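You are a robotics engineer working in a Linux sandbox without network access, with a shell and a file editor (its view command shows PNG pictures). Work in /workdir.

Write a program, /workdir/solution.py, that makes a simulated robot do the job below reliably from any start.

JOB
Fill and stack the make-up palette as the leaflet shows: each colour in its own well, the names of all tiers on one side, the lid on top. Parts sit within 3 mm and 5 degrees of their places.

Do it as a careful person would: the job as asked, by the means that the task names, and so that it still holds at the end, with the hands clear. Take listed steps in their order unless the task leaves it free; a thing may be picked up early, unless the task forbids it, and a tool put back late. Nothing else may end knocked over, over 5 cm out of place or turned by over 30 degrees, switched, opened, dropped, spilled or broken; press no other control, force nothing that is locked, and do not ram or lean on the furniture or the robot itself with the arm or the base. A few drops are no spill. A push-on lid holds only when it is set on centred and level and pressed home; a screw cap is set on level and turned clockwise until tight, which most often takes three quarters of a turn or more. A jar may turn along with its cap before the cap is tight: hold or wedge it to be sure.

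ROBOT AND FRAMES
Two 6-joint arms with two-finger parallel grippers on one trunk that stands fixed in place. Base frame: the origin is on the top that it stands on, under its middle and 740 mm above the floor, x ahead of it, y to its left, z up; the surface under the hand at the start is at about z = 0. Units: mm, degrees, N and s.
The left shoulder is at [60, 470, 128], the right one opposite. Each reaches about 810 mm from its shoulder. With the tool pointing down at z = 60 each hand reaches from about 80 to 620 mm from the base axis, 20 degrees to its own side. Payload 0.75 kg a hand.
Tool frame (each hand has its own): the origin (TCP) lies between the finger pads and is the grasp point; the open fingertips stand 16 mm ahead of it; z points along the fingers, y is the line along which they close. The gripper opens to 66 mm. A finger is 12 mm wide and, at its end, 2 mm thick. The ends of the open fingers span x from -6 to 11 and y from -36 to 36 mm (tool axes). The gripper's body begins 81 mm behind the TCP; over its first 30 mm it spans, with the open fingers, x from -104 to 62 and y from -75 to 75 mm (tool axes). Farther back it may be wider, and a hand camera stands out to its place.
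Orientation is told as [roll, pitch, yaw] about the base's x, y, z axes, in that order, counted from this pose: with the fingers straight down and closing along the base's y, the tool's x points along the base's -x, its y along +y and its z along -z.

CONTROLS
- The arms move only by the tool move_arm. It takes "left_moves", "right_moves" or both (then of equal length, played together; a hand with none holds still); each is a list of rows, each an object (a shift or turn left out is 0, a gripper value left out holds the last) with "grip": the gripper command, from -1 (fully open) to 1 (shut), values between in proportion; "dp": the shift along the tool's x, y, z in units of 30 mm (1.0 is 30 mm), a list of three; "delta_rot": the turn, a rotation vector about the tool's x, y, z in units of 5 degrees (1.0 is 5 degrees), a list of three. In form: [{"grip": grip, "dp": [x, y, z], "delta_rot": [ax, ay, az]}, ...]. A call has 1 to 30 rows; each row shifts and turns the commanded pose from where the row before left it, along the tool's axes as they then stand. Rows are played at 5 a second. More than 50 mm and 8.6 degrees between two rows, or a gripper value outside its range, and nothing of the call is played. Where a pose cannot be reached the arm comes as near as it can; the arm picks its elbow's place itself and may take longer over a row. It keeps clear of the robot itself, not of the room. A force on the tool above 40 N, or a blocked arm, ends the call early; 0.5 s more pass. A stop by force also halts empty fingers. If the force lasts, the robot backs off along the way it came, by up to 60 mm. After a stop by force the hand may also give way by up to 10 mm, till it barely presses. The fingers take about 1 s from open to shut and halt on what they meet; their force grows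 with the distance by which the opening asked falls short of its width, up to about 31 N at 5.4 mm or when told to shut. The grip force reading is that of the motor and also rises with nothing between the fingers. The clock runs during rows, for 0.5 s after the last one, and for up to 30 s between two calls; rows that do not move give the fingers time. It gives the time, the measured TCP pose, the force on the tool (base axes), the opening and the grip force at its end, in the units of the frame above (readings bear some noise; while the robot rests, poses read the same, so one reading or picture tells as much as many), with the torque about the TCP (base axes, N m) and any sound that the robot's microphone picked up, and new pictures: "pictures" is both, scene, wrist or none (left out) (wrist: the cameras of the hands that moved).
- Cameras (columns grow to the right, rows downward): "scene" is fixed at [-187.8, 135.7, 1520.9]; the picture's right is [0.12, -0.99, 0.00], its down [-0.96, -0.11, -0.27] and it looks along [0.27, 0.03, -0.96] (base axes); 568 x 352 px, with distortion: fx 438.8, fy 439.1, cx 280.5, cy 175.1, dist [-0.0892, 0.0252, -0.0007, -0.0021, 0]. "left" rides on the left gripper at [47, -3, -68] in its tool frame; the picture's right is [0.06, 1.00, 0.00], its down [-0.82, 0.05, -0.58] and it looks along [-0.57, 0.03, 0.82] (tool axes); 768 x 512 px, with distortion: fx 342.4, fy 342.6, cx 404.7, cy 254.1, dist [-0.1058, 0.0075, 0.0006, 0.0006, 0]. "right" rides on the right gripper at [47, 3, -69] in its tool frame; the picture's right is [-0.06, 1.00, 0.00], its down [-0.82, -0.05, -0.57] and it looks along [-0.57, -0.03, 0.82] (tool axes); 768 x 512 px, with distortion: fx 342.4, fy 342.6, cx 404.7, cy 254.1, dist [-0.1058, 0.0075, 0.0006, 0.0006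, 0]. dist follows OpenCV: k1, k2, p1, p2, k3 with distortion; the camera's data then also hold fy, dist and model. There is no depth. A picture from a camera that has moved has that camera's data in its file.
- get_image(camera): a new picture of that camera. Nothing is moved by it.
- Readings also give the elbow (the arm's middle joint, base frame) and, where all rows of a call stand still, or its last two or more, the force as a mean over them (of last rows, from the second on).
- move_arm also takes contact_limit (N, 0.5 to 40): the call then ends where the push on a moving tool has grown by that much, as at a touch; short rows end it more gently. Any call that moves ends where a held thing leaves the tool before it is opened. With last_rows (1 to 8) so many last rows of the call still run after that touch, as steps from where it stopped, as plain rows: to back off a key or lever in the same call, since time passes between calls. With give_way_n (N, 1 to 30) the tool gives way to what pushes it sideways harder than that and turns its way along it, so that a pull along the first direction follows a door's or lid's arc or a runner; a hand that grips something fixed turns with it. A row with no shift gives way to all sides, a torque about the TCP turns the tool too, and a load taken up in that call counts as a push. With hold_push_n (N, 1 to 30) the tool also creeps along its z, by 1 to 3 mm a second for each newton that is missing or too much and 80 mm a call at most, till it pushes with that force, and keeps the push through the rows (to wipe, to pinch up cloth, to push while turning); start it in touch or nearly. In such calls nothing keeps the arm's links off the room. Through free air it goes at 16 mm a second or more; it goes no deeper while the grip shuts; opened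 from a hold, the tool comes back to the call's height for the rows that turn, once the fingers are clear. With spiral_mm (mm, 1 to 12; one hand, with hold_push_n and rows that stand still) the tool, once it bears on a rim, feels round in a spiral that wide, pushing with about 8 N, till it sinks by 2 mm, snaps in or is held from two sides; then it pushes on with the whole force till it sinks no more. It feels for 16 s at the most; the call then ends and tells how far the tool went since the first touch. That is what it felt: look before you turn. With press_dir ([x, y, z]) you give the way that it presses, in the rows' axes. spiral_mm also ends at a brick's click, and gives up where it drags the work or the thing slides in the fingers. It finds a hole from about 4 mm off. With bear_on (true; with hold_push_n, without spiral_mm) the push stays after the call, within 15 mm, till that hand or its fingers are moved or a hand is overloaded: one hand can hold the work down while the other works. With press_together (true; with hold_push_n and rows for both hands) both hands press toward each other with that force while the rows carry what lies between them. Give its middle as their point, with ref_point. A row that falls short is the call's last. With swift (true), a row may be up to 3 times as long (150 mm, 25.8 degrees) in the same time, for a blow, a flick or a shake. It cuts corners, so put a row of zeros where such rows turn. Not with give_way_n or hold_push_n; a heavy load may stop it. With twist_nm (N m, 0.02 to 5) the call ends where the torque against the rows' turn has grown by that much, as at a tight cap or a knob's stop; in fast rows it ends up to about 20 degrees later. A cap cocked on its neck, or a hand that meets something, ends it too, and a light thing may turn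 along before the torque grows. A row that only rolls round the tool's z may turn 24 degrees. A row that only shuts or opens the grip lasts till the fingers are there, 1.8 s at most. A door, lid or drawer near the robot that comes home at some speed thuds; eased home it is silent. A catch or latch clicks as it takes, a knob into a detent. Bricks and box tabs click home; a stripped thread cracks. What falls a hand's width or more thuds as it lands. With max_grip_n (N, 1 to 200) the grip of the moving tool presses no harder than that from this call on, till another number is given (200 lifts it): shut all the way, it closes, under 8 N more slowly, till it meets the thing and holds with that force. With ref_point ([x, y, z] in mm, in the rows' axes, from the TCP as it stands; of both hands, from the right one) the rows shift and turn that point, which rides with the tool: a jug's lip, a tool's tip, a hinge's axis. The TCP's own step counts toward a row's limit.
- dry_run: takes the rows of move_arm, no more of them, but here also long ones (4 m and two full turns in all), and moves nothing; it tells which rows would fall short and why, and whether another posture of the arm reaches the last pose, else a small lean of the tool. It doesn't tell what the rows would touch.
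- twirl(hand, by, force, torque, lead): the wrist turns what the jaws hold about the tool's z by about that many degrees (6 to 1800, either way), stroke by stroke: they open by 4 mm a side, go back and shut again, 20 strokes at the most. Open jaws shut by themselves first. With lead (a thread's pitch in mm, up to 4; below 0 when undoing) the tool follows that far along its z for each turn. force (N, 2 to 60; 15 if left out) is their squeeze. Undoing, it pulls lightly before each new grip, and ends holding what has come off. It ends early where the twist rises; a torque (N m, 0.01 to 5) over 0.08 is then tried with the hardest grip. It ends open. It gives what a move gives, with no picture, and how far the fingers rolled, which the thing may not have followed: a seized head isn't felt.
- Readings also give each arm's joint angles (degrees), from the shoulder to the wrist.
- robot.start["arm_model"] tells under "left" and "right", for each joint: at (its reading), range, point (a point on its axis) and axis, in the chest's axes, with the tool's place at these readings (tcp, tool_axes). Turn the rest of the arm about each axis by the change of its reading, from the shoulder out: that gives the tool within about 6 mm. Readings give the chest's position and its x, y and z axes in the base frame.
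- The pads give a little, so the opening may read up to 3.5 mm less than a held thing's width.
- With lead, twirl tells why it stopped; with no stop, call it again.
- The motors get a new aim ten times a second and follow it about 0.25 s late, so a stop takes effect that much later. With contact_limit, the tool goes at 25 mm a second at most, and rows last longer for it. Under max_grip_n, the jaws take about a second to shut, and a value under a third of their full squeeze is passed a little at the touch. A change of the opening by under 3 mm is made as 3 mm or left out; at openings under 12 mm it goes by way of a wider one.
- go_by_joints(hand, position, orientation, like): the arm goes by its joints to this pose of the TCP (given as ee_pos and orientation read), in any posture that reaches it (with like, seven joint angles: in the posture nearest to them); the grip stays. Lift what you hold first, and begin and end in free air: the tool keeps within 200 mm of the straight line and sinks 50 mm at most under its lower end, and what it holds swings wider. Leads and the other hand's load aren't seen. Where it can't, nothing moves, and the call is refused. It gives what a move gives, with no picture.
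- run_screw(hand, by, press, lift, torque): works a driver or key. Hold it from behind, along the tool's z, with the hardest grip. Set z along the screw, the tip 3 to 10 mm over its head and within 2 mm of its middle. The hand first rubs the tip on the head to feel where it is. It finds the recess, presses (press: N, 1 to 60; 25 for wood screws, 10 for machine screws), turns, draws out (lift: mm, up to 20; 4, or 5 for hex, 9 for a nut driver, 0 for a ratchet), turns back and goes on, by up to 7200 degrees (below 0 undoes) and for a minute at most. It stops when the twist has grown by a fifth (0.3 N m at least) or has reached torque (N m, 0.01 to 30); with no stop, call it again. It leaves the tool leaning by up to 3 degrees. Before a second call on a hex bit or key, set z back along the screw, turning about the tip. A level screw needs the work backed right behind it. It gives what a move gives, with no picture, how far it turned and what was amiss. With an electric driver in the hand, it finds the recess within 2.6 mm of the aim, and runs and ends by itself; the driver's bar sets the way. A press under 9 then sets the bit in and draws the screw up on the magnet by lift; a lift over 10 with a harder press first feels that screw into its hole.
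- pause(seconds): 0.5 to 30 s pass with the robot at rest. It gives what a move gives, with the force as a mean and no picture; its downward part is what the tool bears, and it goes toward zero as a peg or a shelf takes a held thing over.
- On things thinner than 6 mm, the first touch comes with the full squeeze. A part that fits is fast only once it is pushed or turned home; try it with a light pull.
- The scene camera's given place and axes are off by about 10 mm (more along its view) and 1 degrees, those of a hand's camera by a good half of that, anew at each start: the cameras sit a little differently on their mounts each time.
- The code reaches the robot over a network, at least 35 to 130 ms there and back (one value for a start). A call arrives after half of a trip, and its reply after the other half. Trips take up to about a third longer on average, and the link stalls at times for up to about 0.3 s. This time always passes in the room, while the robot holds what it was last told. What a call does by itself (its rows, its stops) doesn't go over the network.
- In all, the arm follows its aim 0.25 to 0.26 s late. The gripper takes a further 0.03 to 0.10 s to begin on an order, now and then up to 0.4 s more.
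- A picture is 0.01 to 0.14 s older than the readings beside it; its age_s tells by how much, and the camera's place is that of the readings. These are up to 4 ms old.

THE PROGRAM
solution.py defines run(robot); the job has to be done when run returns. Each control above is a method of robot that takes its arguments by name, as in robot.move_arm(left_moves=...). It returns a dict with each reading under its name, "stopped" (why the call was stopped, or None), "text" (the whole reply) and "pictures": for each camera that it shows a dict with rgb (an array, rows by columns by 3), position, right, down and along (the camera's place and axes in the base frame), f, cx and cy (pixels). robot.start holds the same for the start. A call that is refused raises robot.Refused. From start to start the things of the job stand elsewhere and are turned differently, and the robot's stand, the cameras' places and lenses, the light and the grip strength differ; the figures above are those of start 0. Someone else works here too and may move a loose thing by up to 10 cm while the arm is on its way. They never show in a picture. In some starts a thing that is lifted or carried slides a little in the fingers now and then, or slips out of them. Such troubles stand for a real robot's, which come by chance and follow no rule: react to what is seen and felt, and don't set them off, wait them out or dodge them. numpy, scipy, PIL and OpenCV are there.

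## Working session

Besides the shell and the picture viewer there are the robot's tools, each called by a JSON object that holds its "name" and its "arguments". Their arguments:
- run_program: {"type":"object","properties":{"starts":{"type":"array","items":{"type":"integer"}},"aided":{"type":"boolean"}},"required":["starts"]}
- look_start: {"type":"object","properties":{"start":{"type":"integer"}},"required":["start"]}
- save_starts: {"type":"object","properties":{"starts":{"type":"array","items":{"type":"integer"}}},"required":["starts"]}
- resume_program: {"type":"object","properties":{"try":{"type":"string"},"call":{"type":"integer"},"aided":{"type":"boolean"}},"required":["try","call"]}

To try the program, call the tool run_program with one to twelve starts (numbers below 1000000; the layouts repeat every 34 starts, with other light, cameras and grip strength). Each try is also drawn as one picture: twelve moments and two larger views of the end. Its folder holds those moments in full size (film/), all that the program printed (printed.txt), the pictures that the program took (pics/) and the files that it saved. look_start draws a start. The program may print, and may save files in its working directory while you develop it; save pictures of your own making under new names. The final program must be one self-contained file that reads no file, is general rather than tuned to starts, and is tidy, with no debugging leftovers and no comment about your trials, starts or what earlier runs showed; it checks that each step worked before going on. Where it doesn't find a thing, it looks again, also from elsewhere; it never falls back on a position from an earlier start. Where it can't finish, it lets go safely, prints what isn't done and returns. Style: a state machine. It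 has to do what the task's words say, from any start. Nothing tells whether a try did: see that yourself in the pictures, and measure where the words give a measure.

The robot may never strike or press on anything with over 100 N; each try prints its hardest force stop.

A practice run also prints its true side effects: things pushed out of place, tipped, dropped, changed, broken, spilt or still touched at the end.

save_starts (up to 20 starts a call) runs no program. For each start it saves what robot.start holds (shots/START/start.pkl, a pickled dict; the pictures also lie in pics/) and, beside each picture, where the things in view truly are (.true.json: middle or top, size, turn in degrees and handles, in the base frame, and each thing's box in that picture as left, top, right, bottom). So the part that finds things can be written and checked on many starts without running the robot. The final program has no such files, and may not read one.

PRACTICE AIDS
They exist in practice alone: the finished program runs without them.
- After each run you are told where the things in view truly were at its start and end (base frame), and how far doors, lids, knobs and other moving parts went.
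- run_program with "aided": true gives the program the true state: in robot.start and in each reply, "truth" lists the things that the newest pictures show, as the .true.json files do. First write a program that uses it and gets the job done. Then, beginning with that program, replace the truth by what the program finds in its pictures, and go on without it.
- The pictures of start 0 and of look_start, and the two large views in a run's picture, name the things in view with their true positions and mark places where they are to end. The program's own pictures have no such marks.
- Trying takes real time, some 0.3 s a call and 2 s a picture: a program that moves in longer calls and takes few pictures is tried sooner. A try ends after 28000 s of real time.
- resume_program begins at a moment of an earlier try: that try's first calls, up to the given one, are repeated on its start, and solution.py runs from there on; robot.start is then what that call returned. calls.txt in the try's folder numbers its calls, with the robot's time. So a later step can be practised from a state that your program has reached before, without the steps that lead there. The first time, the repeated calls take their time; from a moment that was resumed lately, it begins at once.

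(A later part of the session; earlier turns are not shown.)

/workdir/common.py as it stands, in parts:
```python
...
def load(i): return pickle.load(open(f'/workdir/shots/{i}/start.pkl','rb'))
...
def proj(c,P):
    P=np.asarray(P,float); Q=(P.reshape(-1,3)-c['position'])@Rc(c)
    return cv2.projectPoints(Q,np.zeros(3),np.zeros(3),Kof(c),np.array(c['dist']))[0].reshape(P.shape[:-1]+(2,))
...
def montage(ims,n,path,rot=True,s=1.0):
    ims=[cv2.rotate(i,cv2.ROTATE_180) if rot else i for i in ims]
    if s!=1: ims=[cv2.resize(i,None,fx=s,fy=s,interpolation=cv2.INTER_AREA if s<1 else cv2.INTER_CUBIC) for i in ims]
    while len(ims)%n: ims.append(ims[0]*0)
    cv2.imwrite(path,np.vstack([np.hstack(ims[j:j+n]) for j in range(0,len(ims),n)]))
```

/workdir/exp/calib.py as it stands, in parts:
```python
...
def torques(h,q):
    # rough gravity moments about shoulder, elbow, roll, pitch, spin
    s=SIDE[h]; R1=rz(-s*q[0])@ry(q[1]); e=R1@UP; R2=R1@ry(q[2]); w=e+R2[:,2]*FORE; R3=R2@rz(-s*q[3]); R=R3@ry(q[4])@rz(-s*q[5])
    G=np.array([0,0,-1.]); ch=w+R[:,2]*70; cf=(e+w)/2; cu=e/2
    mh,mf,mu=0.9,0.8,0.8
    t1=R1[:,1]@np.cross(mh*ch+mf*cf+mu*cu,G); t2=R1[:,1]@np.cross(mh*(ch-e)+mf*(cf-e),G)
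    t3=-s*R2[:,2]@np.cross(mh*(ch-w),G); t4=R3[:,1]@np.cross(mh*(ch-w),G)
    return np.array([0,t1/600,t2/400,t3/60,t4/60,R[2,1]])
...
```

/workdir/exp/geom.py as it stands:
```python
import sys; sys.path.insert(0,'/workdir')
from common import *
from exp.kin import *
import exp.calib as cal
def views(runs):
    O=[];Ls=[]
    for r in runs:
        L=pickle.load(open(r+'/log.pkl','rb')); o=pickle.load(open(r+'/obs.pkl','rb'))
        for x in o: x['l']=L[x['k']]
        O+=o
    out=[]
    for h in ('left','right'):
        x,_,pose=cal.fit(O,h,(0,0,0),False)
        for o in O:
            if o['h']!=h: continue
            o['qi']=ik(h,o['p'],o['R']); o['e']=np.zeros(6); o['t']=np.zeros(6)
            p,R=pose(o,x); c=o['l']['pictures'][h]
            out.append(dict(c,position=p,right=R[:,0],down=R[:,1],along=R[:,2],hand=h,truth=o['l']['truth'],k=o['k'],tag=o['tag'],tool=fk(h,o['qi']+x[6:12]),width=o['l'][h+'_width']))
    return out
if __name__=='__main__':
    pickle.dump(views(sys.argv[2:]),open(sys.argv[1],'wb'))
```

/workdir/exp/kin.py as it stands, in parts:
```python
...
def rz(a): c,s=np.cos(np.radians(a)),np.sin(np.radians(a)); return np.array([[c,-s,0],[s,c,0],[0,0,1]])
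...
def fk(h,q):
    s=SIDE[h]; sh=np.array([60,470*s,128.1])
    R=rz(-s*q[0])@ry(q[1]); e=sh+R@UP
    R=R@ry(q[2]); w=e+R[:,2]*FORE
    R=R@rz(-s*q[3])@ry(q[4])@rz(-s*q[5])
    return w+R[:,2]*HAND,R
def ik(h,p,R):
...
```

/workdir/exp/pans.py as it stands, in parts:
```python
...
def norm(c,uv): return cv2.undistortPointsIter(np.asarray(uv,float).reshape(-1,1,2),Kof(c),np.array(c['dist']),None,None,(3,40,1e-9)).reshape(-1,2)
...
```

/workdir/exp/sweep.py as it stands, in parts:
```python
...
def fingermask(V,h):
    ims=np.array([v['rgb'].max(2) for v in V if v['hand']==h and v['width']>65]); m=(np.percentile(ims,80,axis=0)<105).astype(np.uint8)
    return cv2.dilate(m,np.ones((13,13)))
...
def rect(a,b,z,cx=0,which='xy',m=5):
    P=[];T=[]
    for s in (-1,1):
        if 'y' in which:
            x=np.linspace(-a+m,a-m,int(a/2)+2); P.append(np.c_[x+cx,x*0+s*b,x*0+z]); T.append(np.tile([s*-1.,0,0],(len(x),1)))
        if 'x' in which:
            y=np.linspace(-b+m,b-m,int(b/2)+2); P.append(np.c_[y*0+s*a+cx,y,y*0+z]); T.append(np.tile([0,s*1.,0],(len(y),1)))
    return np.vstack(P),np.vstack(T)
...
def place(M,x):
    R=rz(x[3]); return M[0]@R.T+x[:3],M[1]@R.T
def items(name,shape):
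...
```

View /workdir/v/a.png

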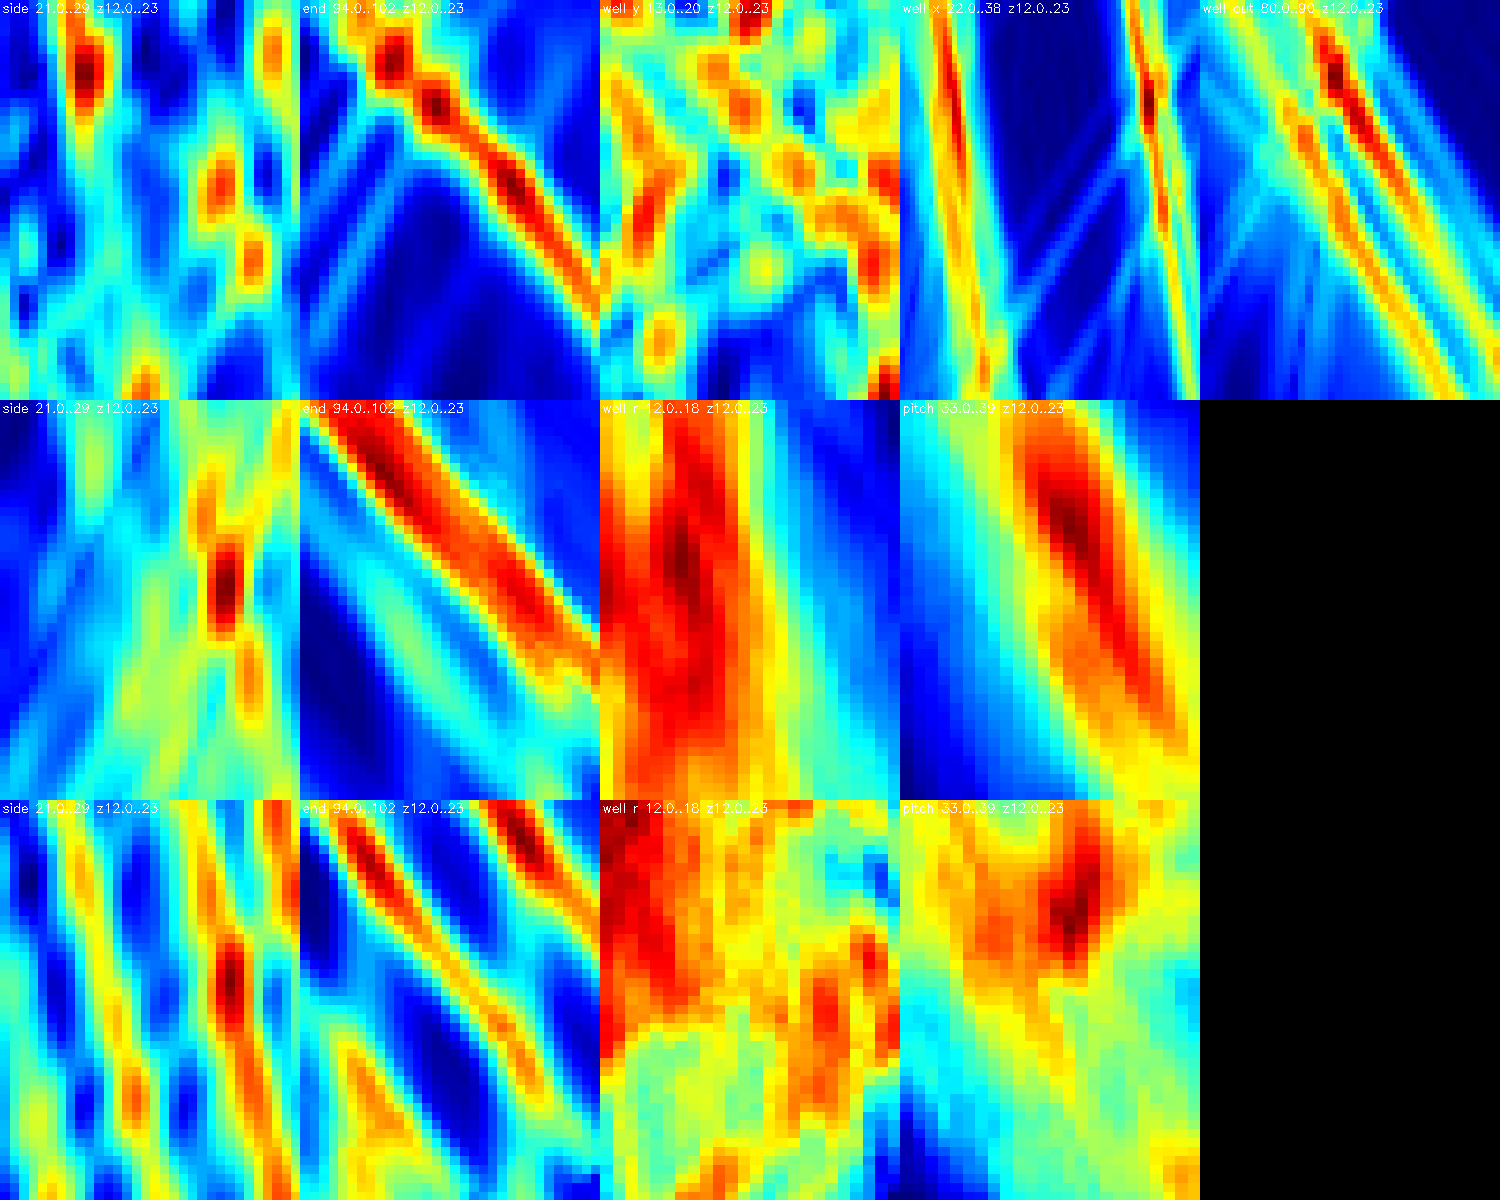

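```bash
cd /workdir; cat > exp/rect.py <<'EOF'
from exp.sweep import *
def rectview(v,x,z,ext=(106,33),s=8,g=1.0):
    U,W=np.meshgrid(np.arange(-ext[0]*s,ext[0]*s)/s,np.arange(ext[1]*s,-ext[1]*s,-1)/s)
    P=np.stack([U,W,U*0+z],-1).reshape(-1,3)@rz(x[3]).T+x[:3]
    uv=pj(v,P).reshape(U.shape+(2,)).astype(np.float32)
    im=cv2.remap(bgr(v),uv[...,0].copy(),uv[...,1].copy(),cv2.INTER_CUBIC); im=np.clip(im*g,0,255).astype(np.uint8)
    for u in range(-100,101,10):
        for w in range(-30,31,10):
            cv2.drawMarker(im,(int((u+ext[0])*s),int((ext[1]-w)*s)),(0,0,255),0,5)
    c=(v['position']-x[:3])@rz(x[3]); cv2.putText(im,f"{v['k']} cam {c.round(0)}",(5,15),0,0.5,(255,0,0))
    return im
def tx(v,name):
    t=[t for t in v['truth'] if t['name']==name][0]; return np.r_[t['centre'][:2],0,t['yaw']]
EOF
python3 -c "
from exp.rect import *
V=pickle.load(open('v/v0.pkl','rb')); g=lambda k,t:[v for v in V if v['k']==k and v['tag']==t][0]
ims=[rectview(g(21,'base'),tx(V[0],'palette base'),21,g=2.0),rectview(g(35,'pink'),tx(V[0],'pink palette tier'),21),rectview(g(2,'white'),np.array([193,-92,0,-52]),21,ext=(106,33))]
cv2.imwrite('v/a.png',np.vstack(ims))
"
```

```text
(no output)
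```

View /workdir/v/a.png

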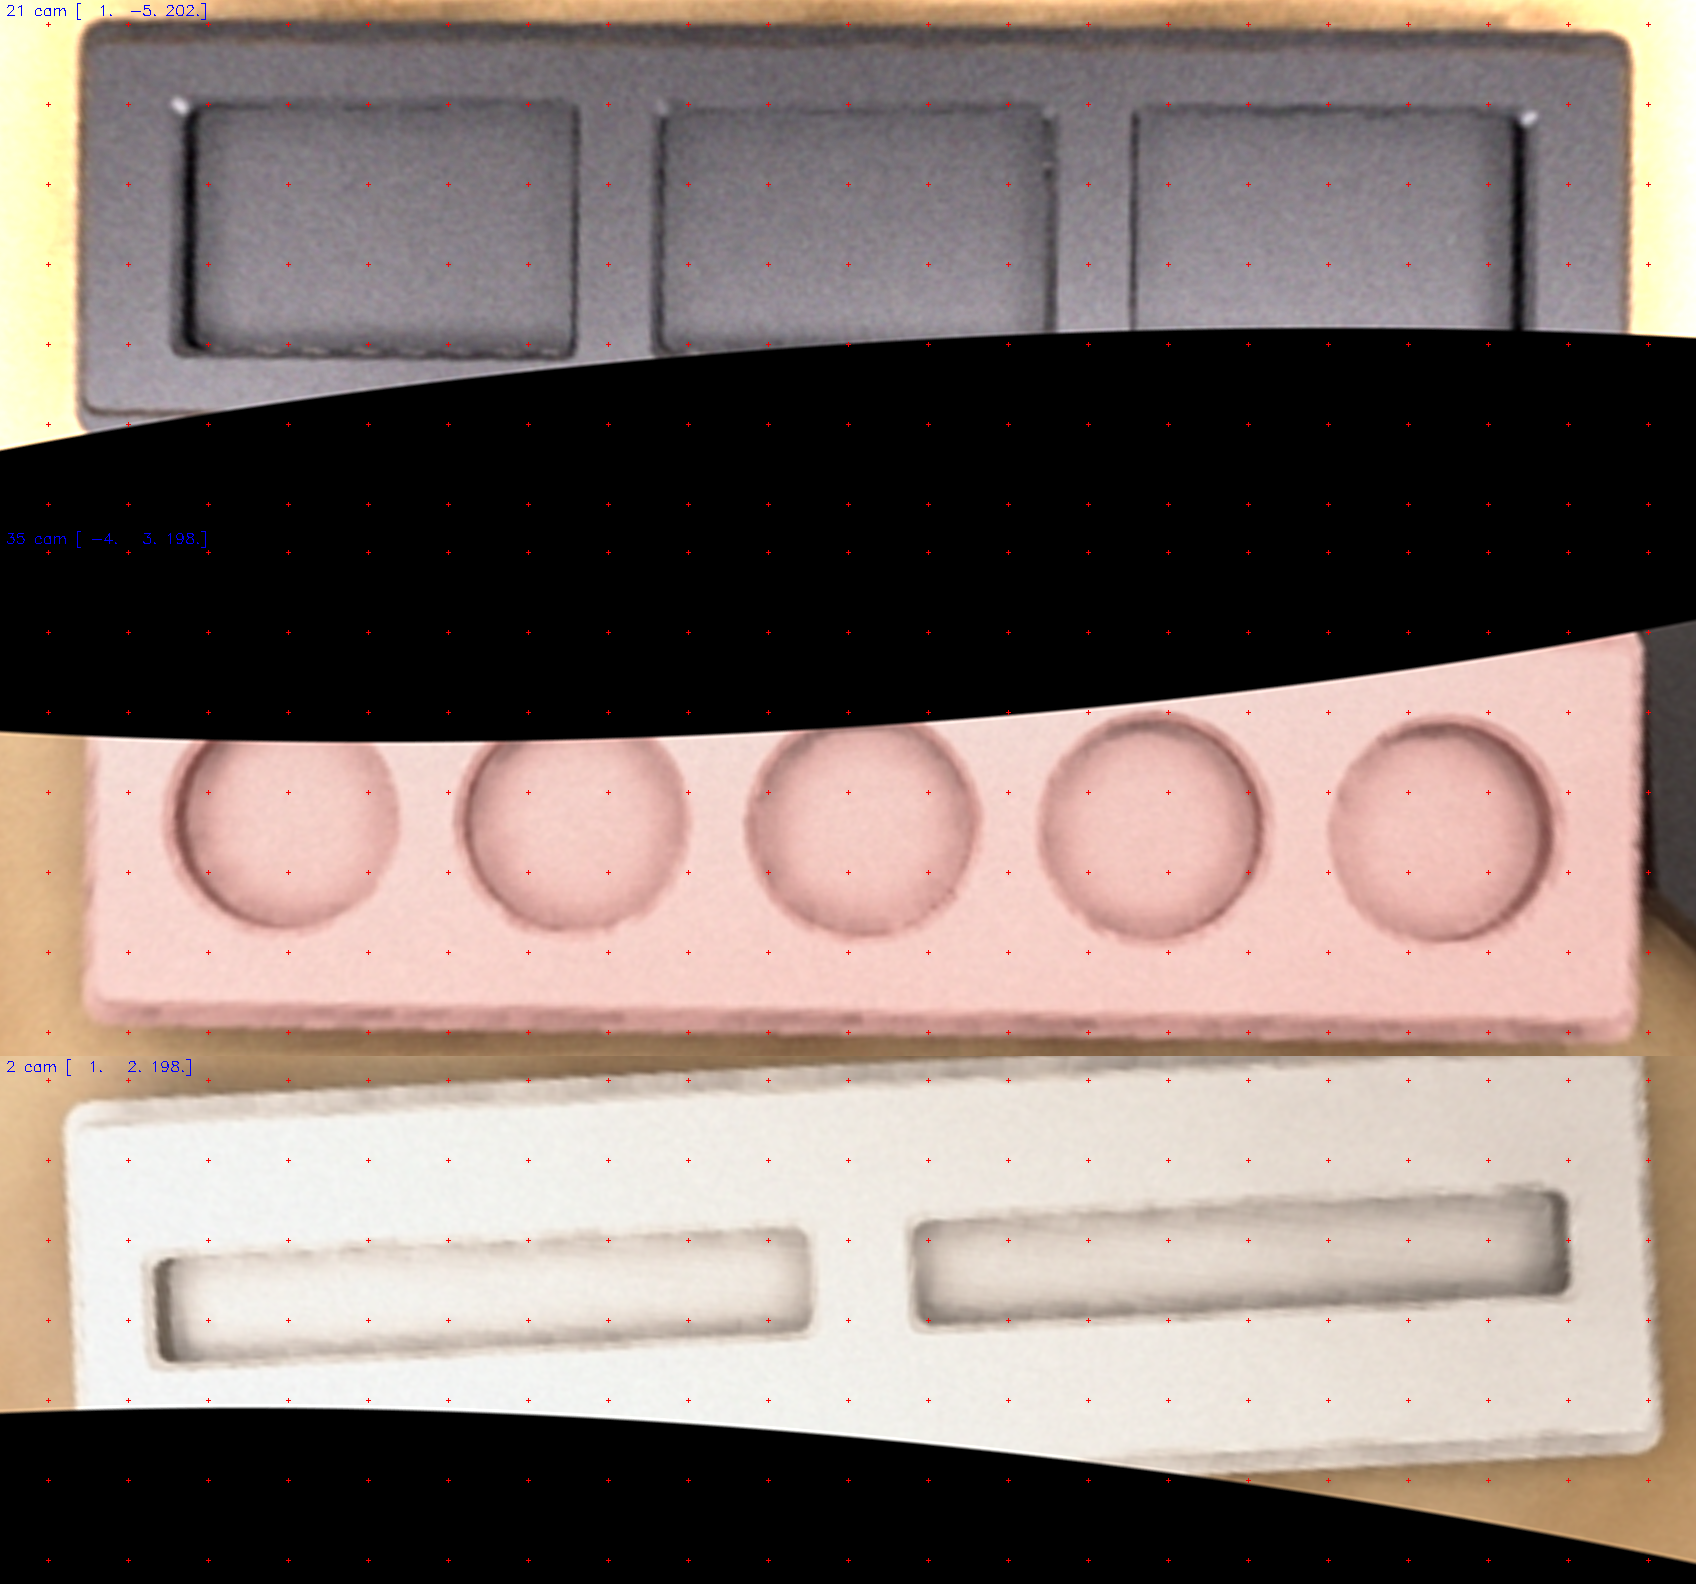

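```bash
cd /workdir; cat > exp/calib2.py <<'EOF'
import sys; sys.path.insert(0,'/workdir')
from common import *
from exp.kin import *
from exp.plt import plot
from exp.calib import torques
from scipy.optimize import least_squares
def ell_center(p,R,e,z=11):
    d=np.c_[e,np.ones(len(e))]@R.T; t=(z-p[2])/d[:,2]; X=(p+d*t[:,None])[:,:2]
    s=np.linalg.lstsq(np.c_[2*X,np.ones(len(X))],(X*X).sum(1),rcond=None)[0]
    c=s[:2]; r=np.sqrt(s[2]+c@c); q=(np.r_[c,z]-p)@R
    return q[:2]/q[2],r
def fit(O,h,use):
    O=[o for o in O if o['h']==h and o['obs']]
    for o in O:
        o['qi']=ik(h,o['p'],o['R']); o['e']=(ik(h,o['cp'],o['cR'])-o['qi']+180)%360-180; o['t']=torques(h,o['qi'])
    Rm=Rot.from_matrix([o['R'].T@o['camR'] for o in O]).mean().as_matrix(); pm=np.mean([o['R'].T@(o['camp']-o['p']) for o in O],0)
    names=sorted({n for o in O for n in o['obs']})
    sig=np.r_[[6]*3,[1]*3,[3]*6,[3*use[0]+1e-4]*6,[1*use[1]+1e-4]*6,np.array([.03,.03,.03,.03,.01,0.03])*use[2]+1e-7,[0.3]*(2*len(names))]
    def pose(o,x):
        q=o['qi']+x[6:12]+x[12:18]*o['t']+x[18:24]*np.tanh((o['e']+[0,.5,.3,0,0,0])*8); p,R=fk(h,q)
        return p+R@(pm+x[:3]),R@Rot.from_rotvec(x[3:6],degrees=True).as_matrix()@Rm
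    x=np.zeros(len(sig))
    for it in range(2):
        for o in O:
            p,R=pose(o,x); o['c']={n:ell_center(p,R,e) for n,(g,e) in o['obs'].items()}
        def res(x):
            r=[]
            for o in O:
                p,R=pose(o,x)
                for n,(g,e) in o['obs'].items():
                    j=30+2*names.index(n); q=(g+np.r_[x[j:j+2],0]-p)@R; u=q[:2]/q[2]; r2=u@u
                    u=u*(1+x[24]+x[27]*r2+x[28]*r2*r2)*[1,1+x[29]]+x[25:27]
                    r.append((u-o['c'][n][0])*342/(1+0.2*r2))
            return np.r_[np.concatenate(r)/0.3,x/sig]
        s=least_squares(res,x,loss='soft_l1',f_scale=1.5,x_scale=sig,max_nfev=20); x=s.x
    r=s.fun[:-len(sig)].reshape(-1,2)*0.3
    print(h,use,len(O),len(r),'px pct',np.percentile(np.linalg.norm(r,axis=1),[25,50,90,100]).round(2),'r',np.median([c[1] for o in O for c in o['c'].values()]).round(2))
    print('  cam',x[:6].round(2),'off',x[6:12].round(2), *(['grav',x[12:18].round(2)]*use[0]),*(['sgn',x[18:24].round(2)]*use[1]),*(['intr',x[24:30].round(4)]*use[2]))
    return x,O,pose,r
if __name__=='__main__':
  for run in sys.argv[1:]:
    O=pickle.load(open(run+'/obs.pkl','rb'))
    for h in ('left','right'):
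        for use in [(0,0,0),(0,0,1),(1,0,1),(1,1,1)]: fit(O,h,use)
EOF
python3 exp/calib2.py runs/006_start1 > v/o1 & python3 exp/calib2.py runs/006_start4 > v/o2; wait; cat v/o1 v/o2
```

```text
left (0, 0, 0) 45 147 px pct [0.28 0.4  0.74 2.18] r 11.98
  cam [ -0.02   3.35 -10.24   0.03  -0.01  -0.03] off [ 0.63  0.04 -0.15 -1.46 -0.41 -0.38]
left (0, 0, 1) 45 147 px pct [0.23 0.38 0.76 2.06] r 12.02
  cam [  0.82   3.08 -10.56   0.03  -0.01  -0.02] off [ 0.64  0.03 -0.15 -1.47 -0.41 -0.38] intr [ 0.004 -0.001 -0.002  0.    -0.     0.   ]
left (1, 0, 1) 45 147 px pct [0.22 0.36 0.72 2.11] r 12.01
  cam [  0.74   3.04 -10.34   0.03   0.01  -0.02] off [ 0.64  0.15 -0.34 -1.47 -0.39 -0.38] grav [ 0.   -0.08  0.15  0.    0.02 -0.09] intr [ 0.003 -0.001 -0.003  0.    -0.     0.   ]
left (1, 1, 1) 45 147 px pct [0.23 0.37 0.72 2.01] r 12.02
  cam [  0.79   3.05 -10.41   0.03   0.01  -0.02] off [ 0.64  0.14 -0.36 -1.42 -0.39 -0.38] grav [-0.   -0.07  0.18  0.    0.03 -0.11] sgn [ 0.01 -0.    0.   -0.05  0.    0.  ] intr [ 0.003 -0.001 -0.003  0.    -0.     0.   ]
right (0, 0, 0) 45 155 px pct [0.32 0.49 1.21 2.49] r 12.26
  cam [-4.94  5.22 -1.42  0.14  0.27 -0.08] off [ 0.74  0.14  0.32 -0.78 -2.64  0.29]
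right (0, 0, 1) 45 155 px pct [0.28 0.52 1.08 2.36] r 12.25
  cam [-4.76  5.36 -1.23  0.15  0.39 -0.08] off [ 0.76  0.11  0.35 -0.79 -2.67  0.3 ] intr [ 0.001  0.    -0.003 -0.006  0.005  0.001]
right (1, 0, 1) 45 155 px pct [0.29 0.49 1.08 2.12] r 12.31
  cam [-4.61  5.35 -2.27  0.15  0.32 -0.08] off [ 0.72 -0.24  0.74 -0.79 -2.67  0.32] grav [-0.    0.22 -0.24  0.06 -0.08 -0.19] intr [ 0.004  0.    -0.    -0.001  0.001 -0.001]
right (1, 1, 1) 45 155 px pct [0.31 0.48 1.03 2.22] r 12.3
  cam [-4.69  5.32 -2.08  0.15  0.35 -0.07] off [ 0.74 -0.25  0.7  -1.69 -2.66  0.33] grav [ 0.    0.23 -0.19  0.11 -0.07 -0.12] sgn [-0.01  0.01  0.    0.88 -0.   -0.  ] intr [ 0.004  0.    -0.001 -0.     0.001 -0.001]
left (0, 0, 0) 46 171 px pct [0.32 0.47 0.96 1.91] r 12.19
  cam [ 1.29  2.66 -5.11 -0.02 -0.35 -0.2 ] off [ 0.58  0.22  0.04 -1.75 -0.25  1.31]
left (0, 0, 1) 46 171 px pct [0.28 0.44 1.01 1.58] r 12.11
  cam [ 0.93  2.64 -4.29  0.01 -0.23 -0.2 ] off [ 0.59  0.23  0.04 -1.75 -0.28  1.29] intr [-0.002 -0.001 -0.003 -0.006  0.003  0.001]
left (1, 0, 1) 46 171 px pct [0.26 0.42 0.9  1.51] r 12.15
  cam [ 1.19  2.66 -6.04 -0.01 -0.38 -0.2 ] off [ 0.58  0.49  0.22 -1.75 -0.36  1.28] grav [ 0.   -0.05 -0.23 -0.36 -0.27  0.31] intr [-0.    -0.001 -0.001 -0.007  0.003 -0.   ]
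left (1, 1, 1) 46 171 px pct [0.24 0.4  0.87 1.56] r 12.17
  cam [ 1.24  2.62 -6.2  -0.02 -0.41 -0.2 ] off [ 0.59  0.53  0.09 -1.72 -0.36  1.29] grav [-0.   -0.07 -0.1  -0.41 -0.35  0.31] sgn [-0.    0.   -0.   -0.03 -0.02 -0.02] intr [ 0.    -0.001 -0.    -0.006  0.003 -0.001]
right (0, 0, 0) 45 145 px pct [0.23 0.36 0.81 1.45] r 12.21
  cam [-4.09 -5.73  2.05 -0.09  0.43 -0.25] off [ 1.49  0.33 -0.15 -3.69 -0.71 -4.36]
right (0, 0, 1) 45 145 px pct [0.19 0.31 0.78 1.24] r 12.2
  cam [-3.9  -6.08  2.12 -0.07  0.49 -0.24] off [ 1.49  0.31 -0.12 -3.69 -0.73 -4.34] intr [ 0.    -0.003 -0.002  0.001 -0.     0.   ]
right (1, 0, 1) 45 145 px pct [0.19 0.31 0.7  1.39] r 12.18
  cam [-3.88 -6.04  1.99 -0.06  0.5  -0.24] off [ 1.49  0.54 -0.49 -3.69 -0.74 -4.34] grav [-0.   -0.11  0.34 -0.07 -0.13 -0.07] intr [-0.001 -0.003 -0.003  0.001 -0.     0.   ]
right (1, 1, 1) 45 145 px pct [0.2  0.31 0.69 1.3 ] r 12.23
  cam [-3.85 -6.03  1.97 -0.06  0.49 -0.24] off [ 1.49  0.53 -0.52 -3.37 -0.73 -4.34] grav [-0.   -0.1   0.36 -0.07 -0.13 -0.07] sgn [ 0.   -0.    0.   -0.33  0.01 -0.01] intr [-0.001 -0.002 -0.003  0.001 -0.     0.001]
```

```bash
cd /workdir; python3 -c "
from exp.calib2 import *
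for run in ('runs/004_start0','runs/005_start0'):
    x,O,pose,r=fit(pickle.load(open(run+'/obs.pkl','rb')),'left',(0,0,0))
    i=0
    for o in O:
        n=len(o['obs']); 
        if run.endswith('5_start0'): print(o['k'],o['tag'],r[i:i+n].round(1).tolist(), end='; ')
        i+=n
"
```

```text
left (0, 0, 0) 12 35 px pct [0.35 0.58 1.06 2.98] r 12.55
  cam [ 3.44  3.67 -8.06  0.58  0.15 -0.18] off [ 0.72 -0.2   0.38 -0.87 -2.06  0.89]
left (0, 0, 0) 21 37 px pct [0.36 0.71 1.57 3.48] r 12.42
  cam [ 3.06  3.48 -8.28  0.58  0.05 -0.16] off [ 0.78 -0.2   0.59 -0.98 -2.41  0.75]
21 base [[0.4, -0.1], [1.3, -0.7], [0.7, -1.0]]; 22 base [[0.1, 0.2], [0.5, 0.4], [0.8, -0.7]]; 23 base [[-0.8, -0.1], [-0.3, 0.0], [-0.1, -1.7], [-0.2, 0.0]]; 25 base [[0.8, 0.2]]; 26 base [[0.5, -0.3], [0.0, -0.3]]; 27 base [[-0.1, 0.3], [-1.1, 0.5], [-0.3, -1.0]]; 28 base [[0.2, 0.4], [-0.7, -0.8], [-0.5, -0.5]]; 29 appl [[-0.1, -0.2]]; 30 appl [[-0.3, 0.2]]; 35 pink [[0.1, 0.0], [0.4, 0.6], [-0.2, 0.0]]; 36 pink [[-0.5, -0.2], [-0.1, 0.1]]; 39 pink [[0.3, 2.5]]; 41 teal [[-0.2, -0.4]]; 43 teal [[-0.1, -1.7]]; 49 blush [[0.2, -3.5]]; 51 blush [[-0.1, 0.5]]; 52 pan [[0.5, -0.4], [0.3, 0.9]]; 53 pan [[-0.1, 1.0]]; 54 pan [[-0.2, 0.9]]; 55 fing [[-0.2, 0.8]]; 56 fing [[-0.1, 0.8]]; 
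```

```bash
cd /workdir; sed -i 's/import exp.calib as cal/import exp.calib2 as cal/; s/x,_,pose=cal.fit(O,h,(0,0,0),False)/x,_,pose,_=cal.fit(O,h,(0,0,0))/' exp/geom.py; (python3 exp/geom.py v/v0.pkl runs/004_start0 runs/005_start0 & python3 exp/geom.py v/v1.pkl runs/006_start1 >/dev/null; python3 exp/geom.py v/v4.pkl runs/006_start4 >/dev/null; wait); python3 -c "
from exp.rect import *
V=pickle.load(open('v/v0.pkl','rb')); g=lambda k,t:[v for v in V if v['k']==k and v['tag']==t][0]
v=g(21,'base'); P=np.array([[325+27,150,18.],[325,250,18],[401,172,11]]); print(pj(v,P),proj(v,P))
ims=[rectview(g(21,'base'),tx(V[0],'palette base'),21,g=2.0,s=6),rectview(g(28,'base'),tx(V[0],'palette base'),21,g=2.0,s=6),rectview(g(41,'teal'),tx(V[0],'teal palette tier'),21,s=6)]
cv2.imwrite('v/a.png',np.vstack(ims))
"
```

```text
left (0, 0, 0) 33 72 px pct [0.33 0.56 0.97 3.05] r 12.43
  cam [ 3.05  3.17 -8.41  0.44  0.13 -0.16] off [ 0.75 -0.1   0.38 -0.91 -2.34  0.84]
right (0, 0, 0) 6 10 px pct [0.28 0.42 1.54 1.81] r 12.32
  cam [  1.07  -0.97 -10.77  -0.27  -0.33   0.22] off [-0.14  1.48 -0.78 -1.79  2.12  1.89]
[[411.255  83.487]
 [618.855  47.978]
 [442.335 171.236]] [[411.255  83.487]
 [618.855  47.978]
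 [442.335 171.236]]
```

View /workdir/v/a.png

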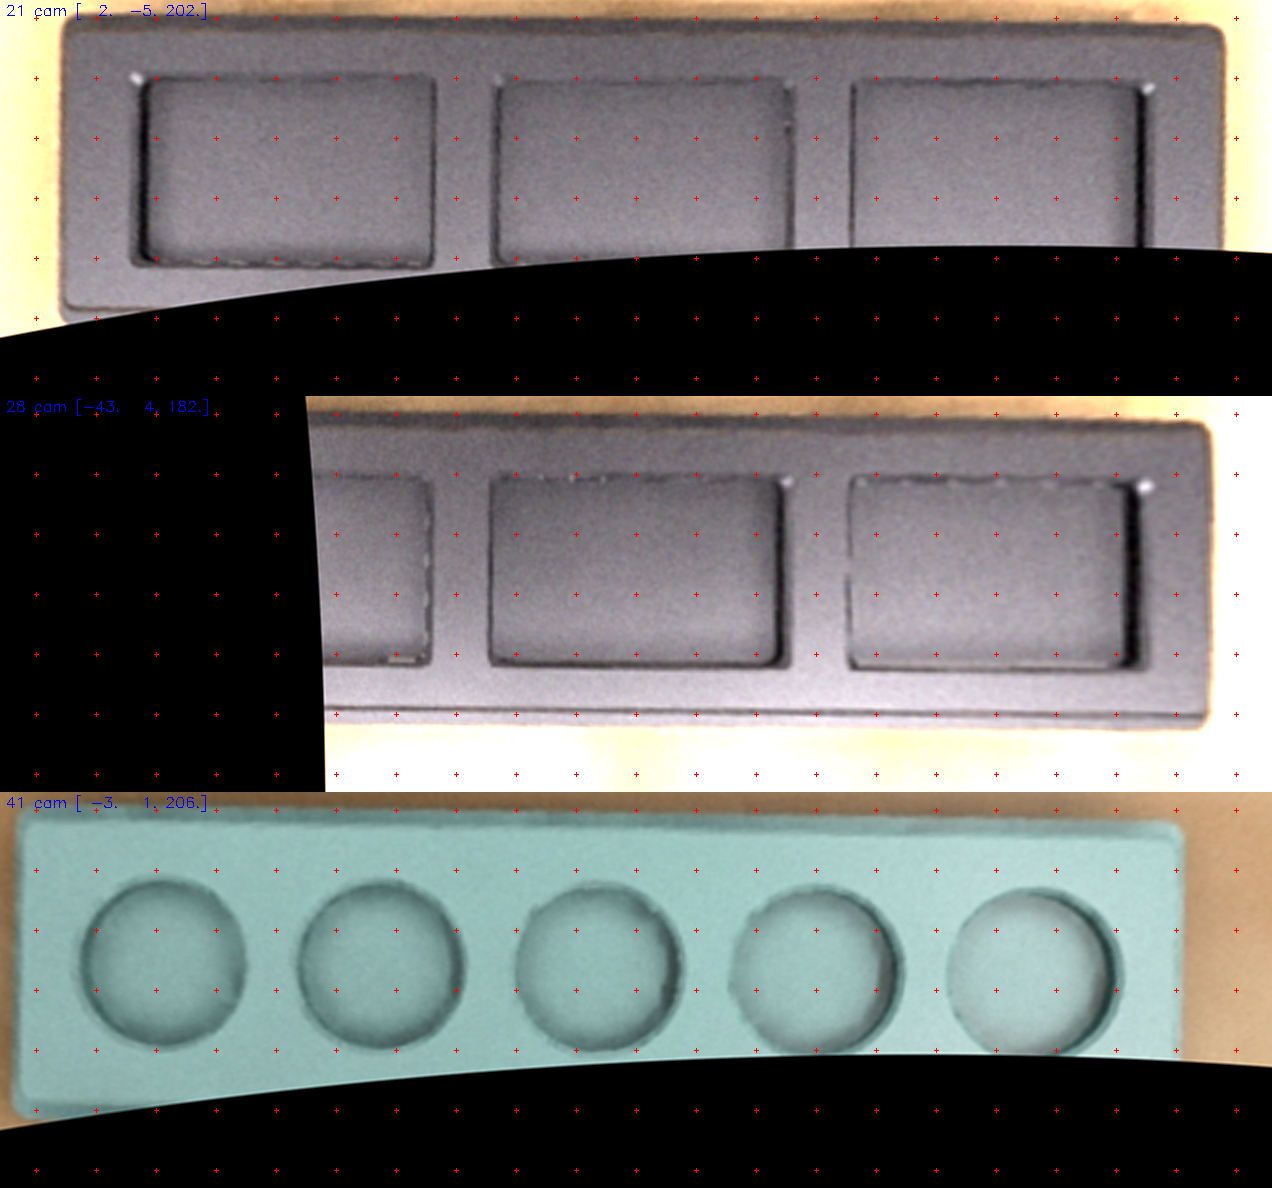

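```bash
cd /workdir; python3 -c "
from exp.rect import *
ims=[]
for f in ('v1','v4'):
  V=pickle.load(open(f'v/{f}.pkl','rb')); masks={h:fingermask(V,h) for h in ('left','right')}
  for name in ('palette base','pink palette tier','teal palette tier'):
    sc=[]
    for v in V:
        x=tx(v,name); P=place(rect(100,27,18),x)[0]; uv=pj(v,P).round().astype(int); ok=(uv[:,0]>0)&(uv[:,0]<768)&(uv[:,1]>0)&(uv[:,1]<512)
        ok[ok]=masks[v['hand']][uv[ok,1],uv[ok,0]]==0
        sc.append(ok.mean()-np.linalg.norm(v['position'][:2]-x[:2])/400)
    for i in np.argsort(sc)[::-1][:2]: ims.append(rectview(V[i],tx(V[i],name),21,s=4,g=1.6 if 'base' in name else 1))
montage(ims,2,'v/a.png',rot=False)
"
```

```text
(no output)
```

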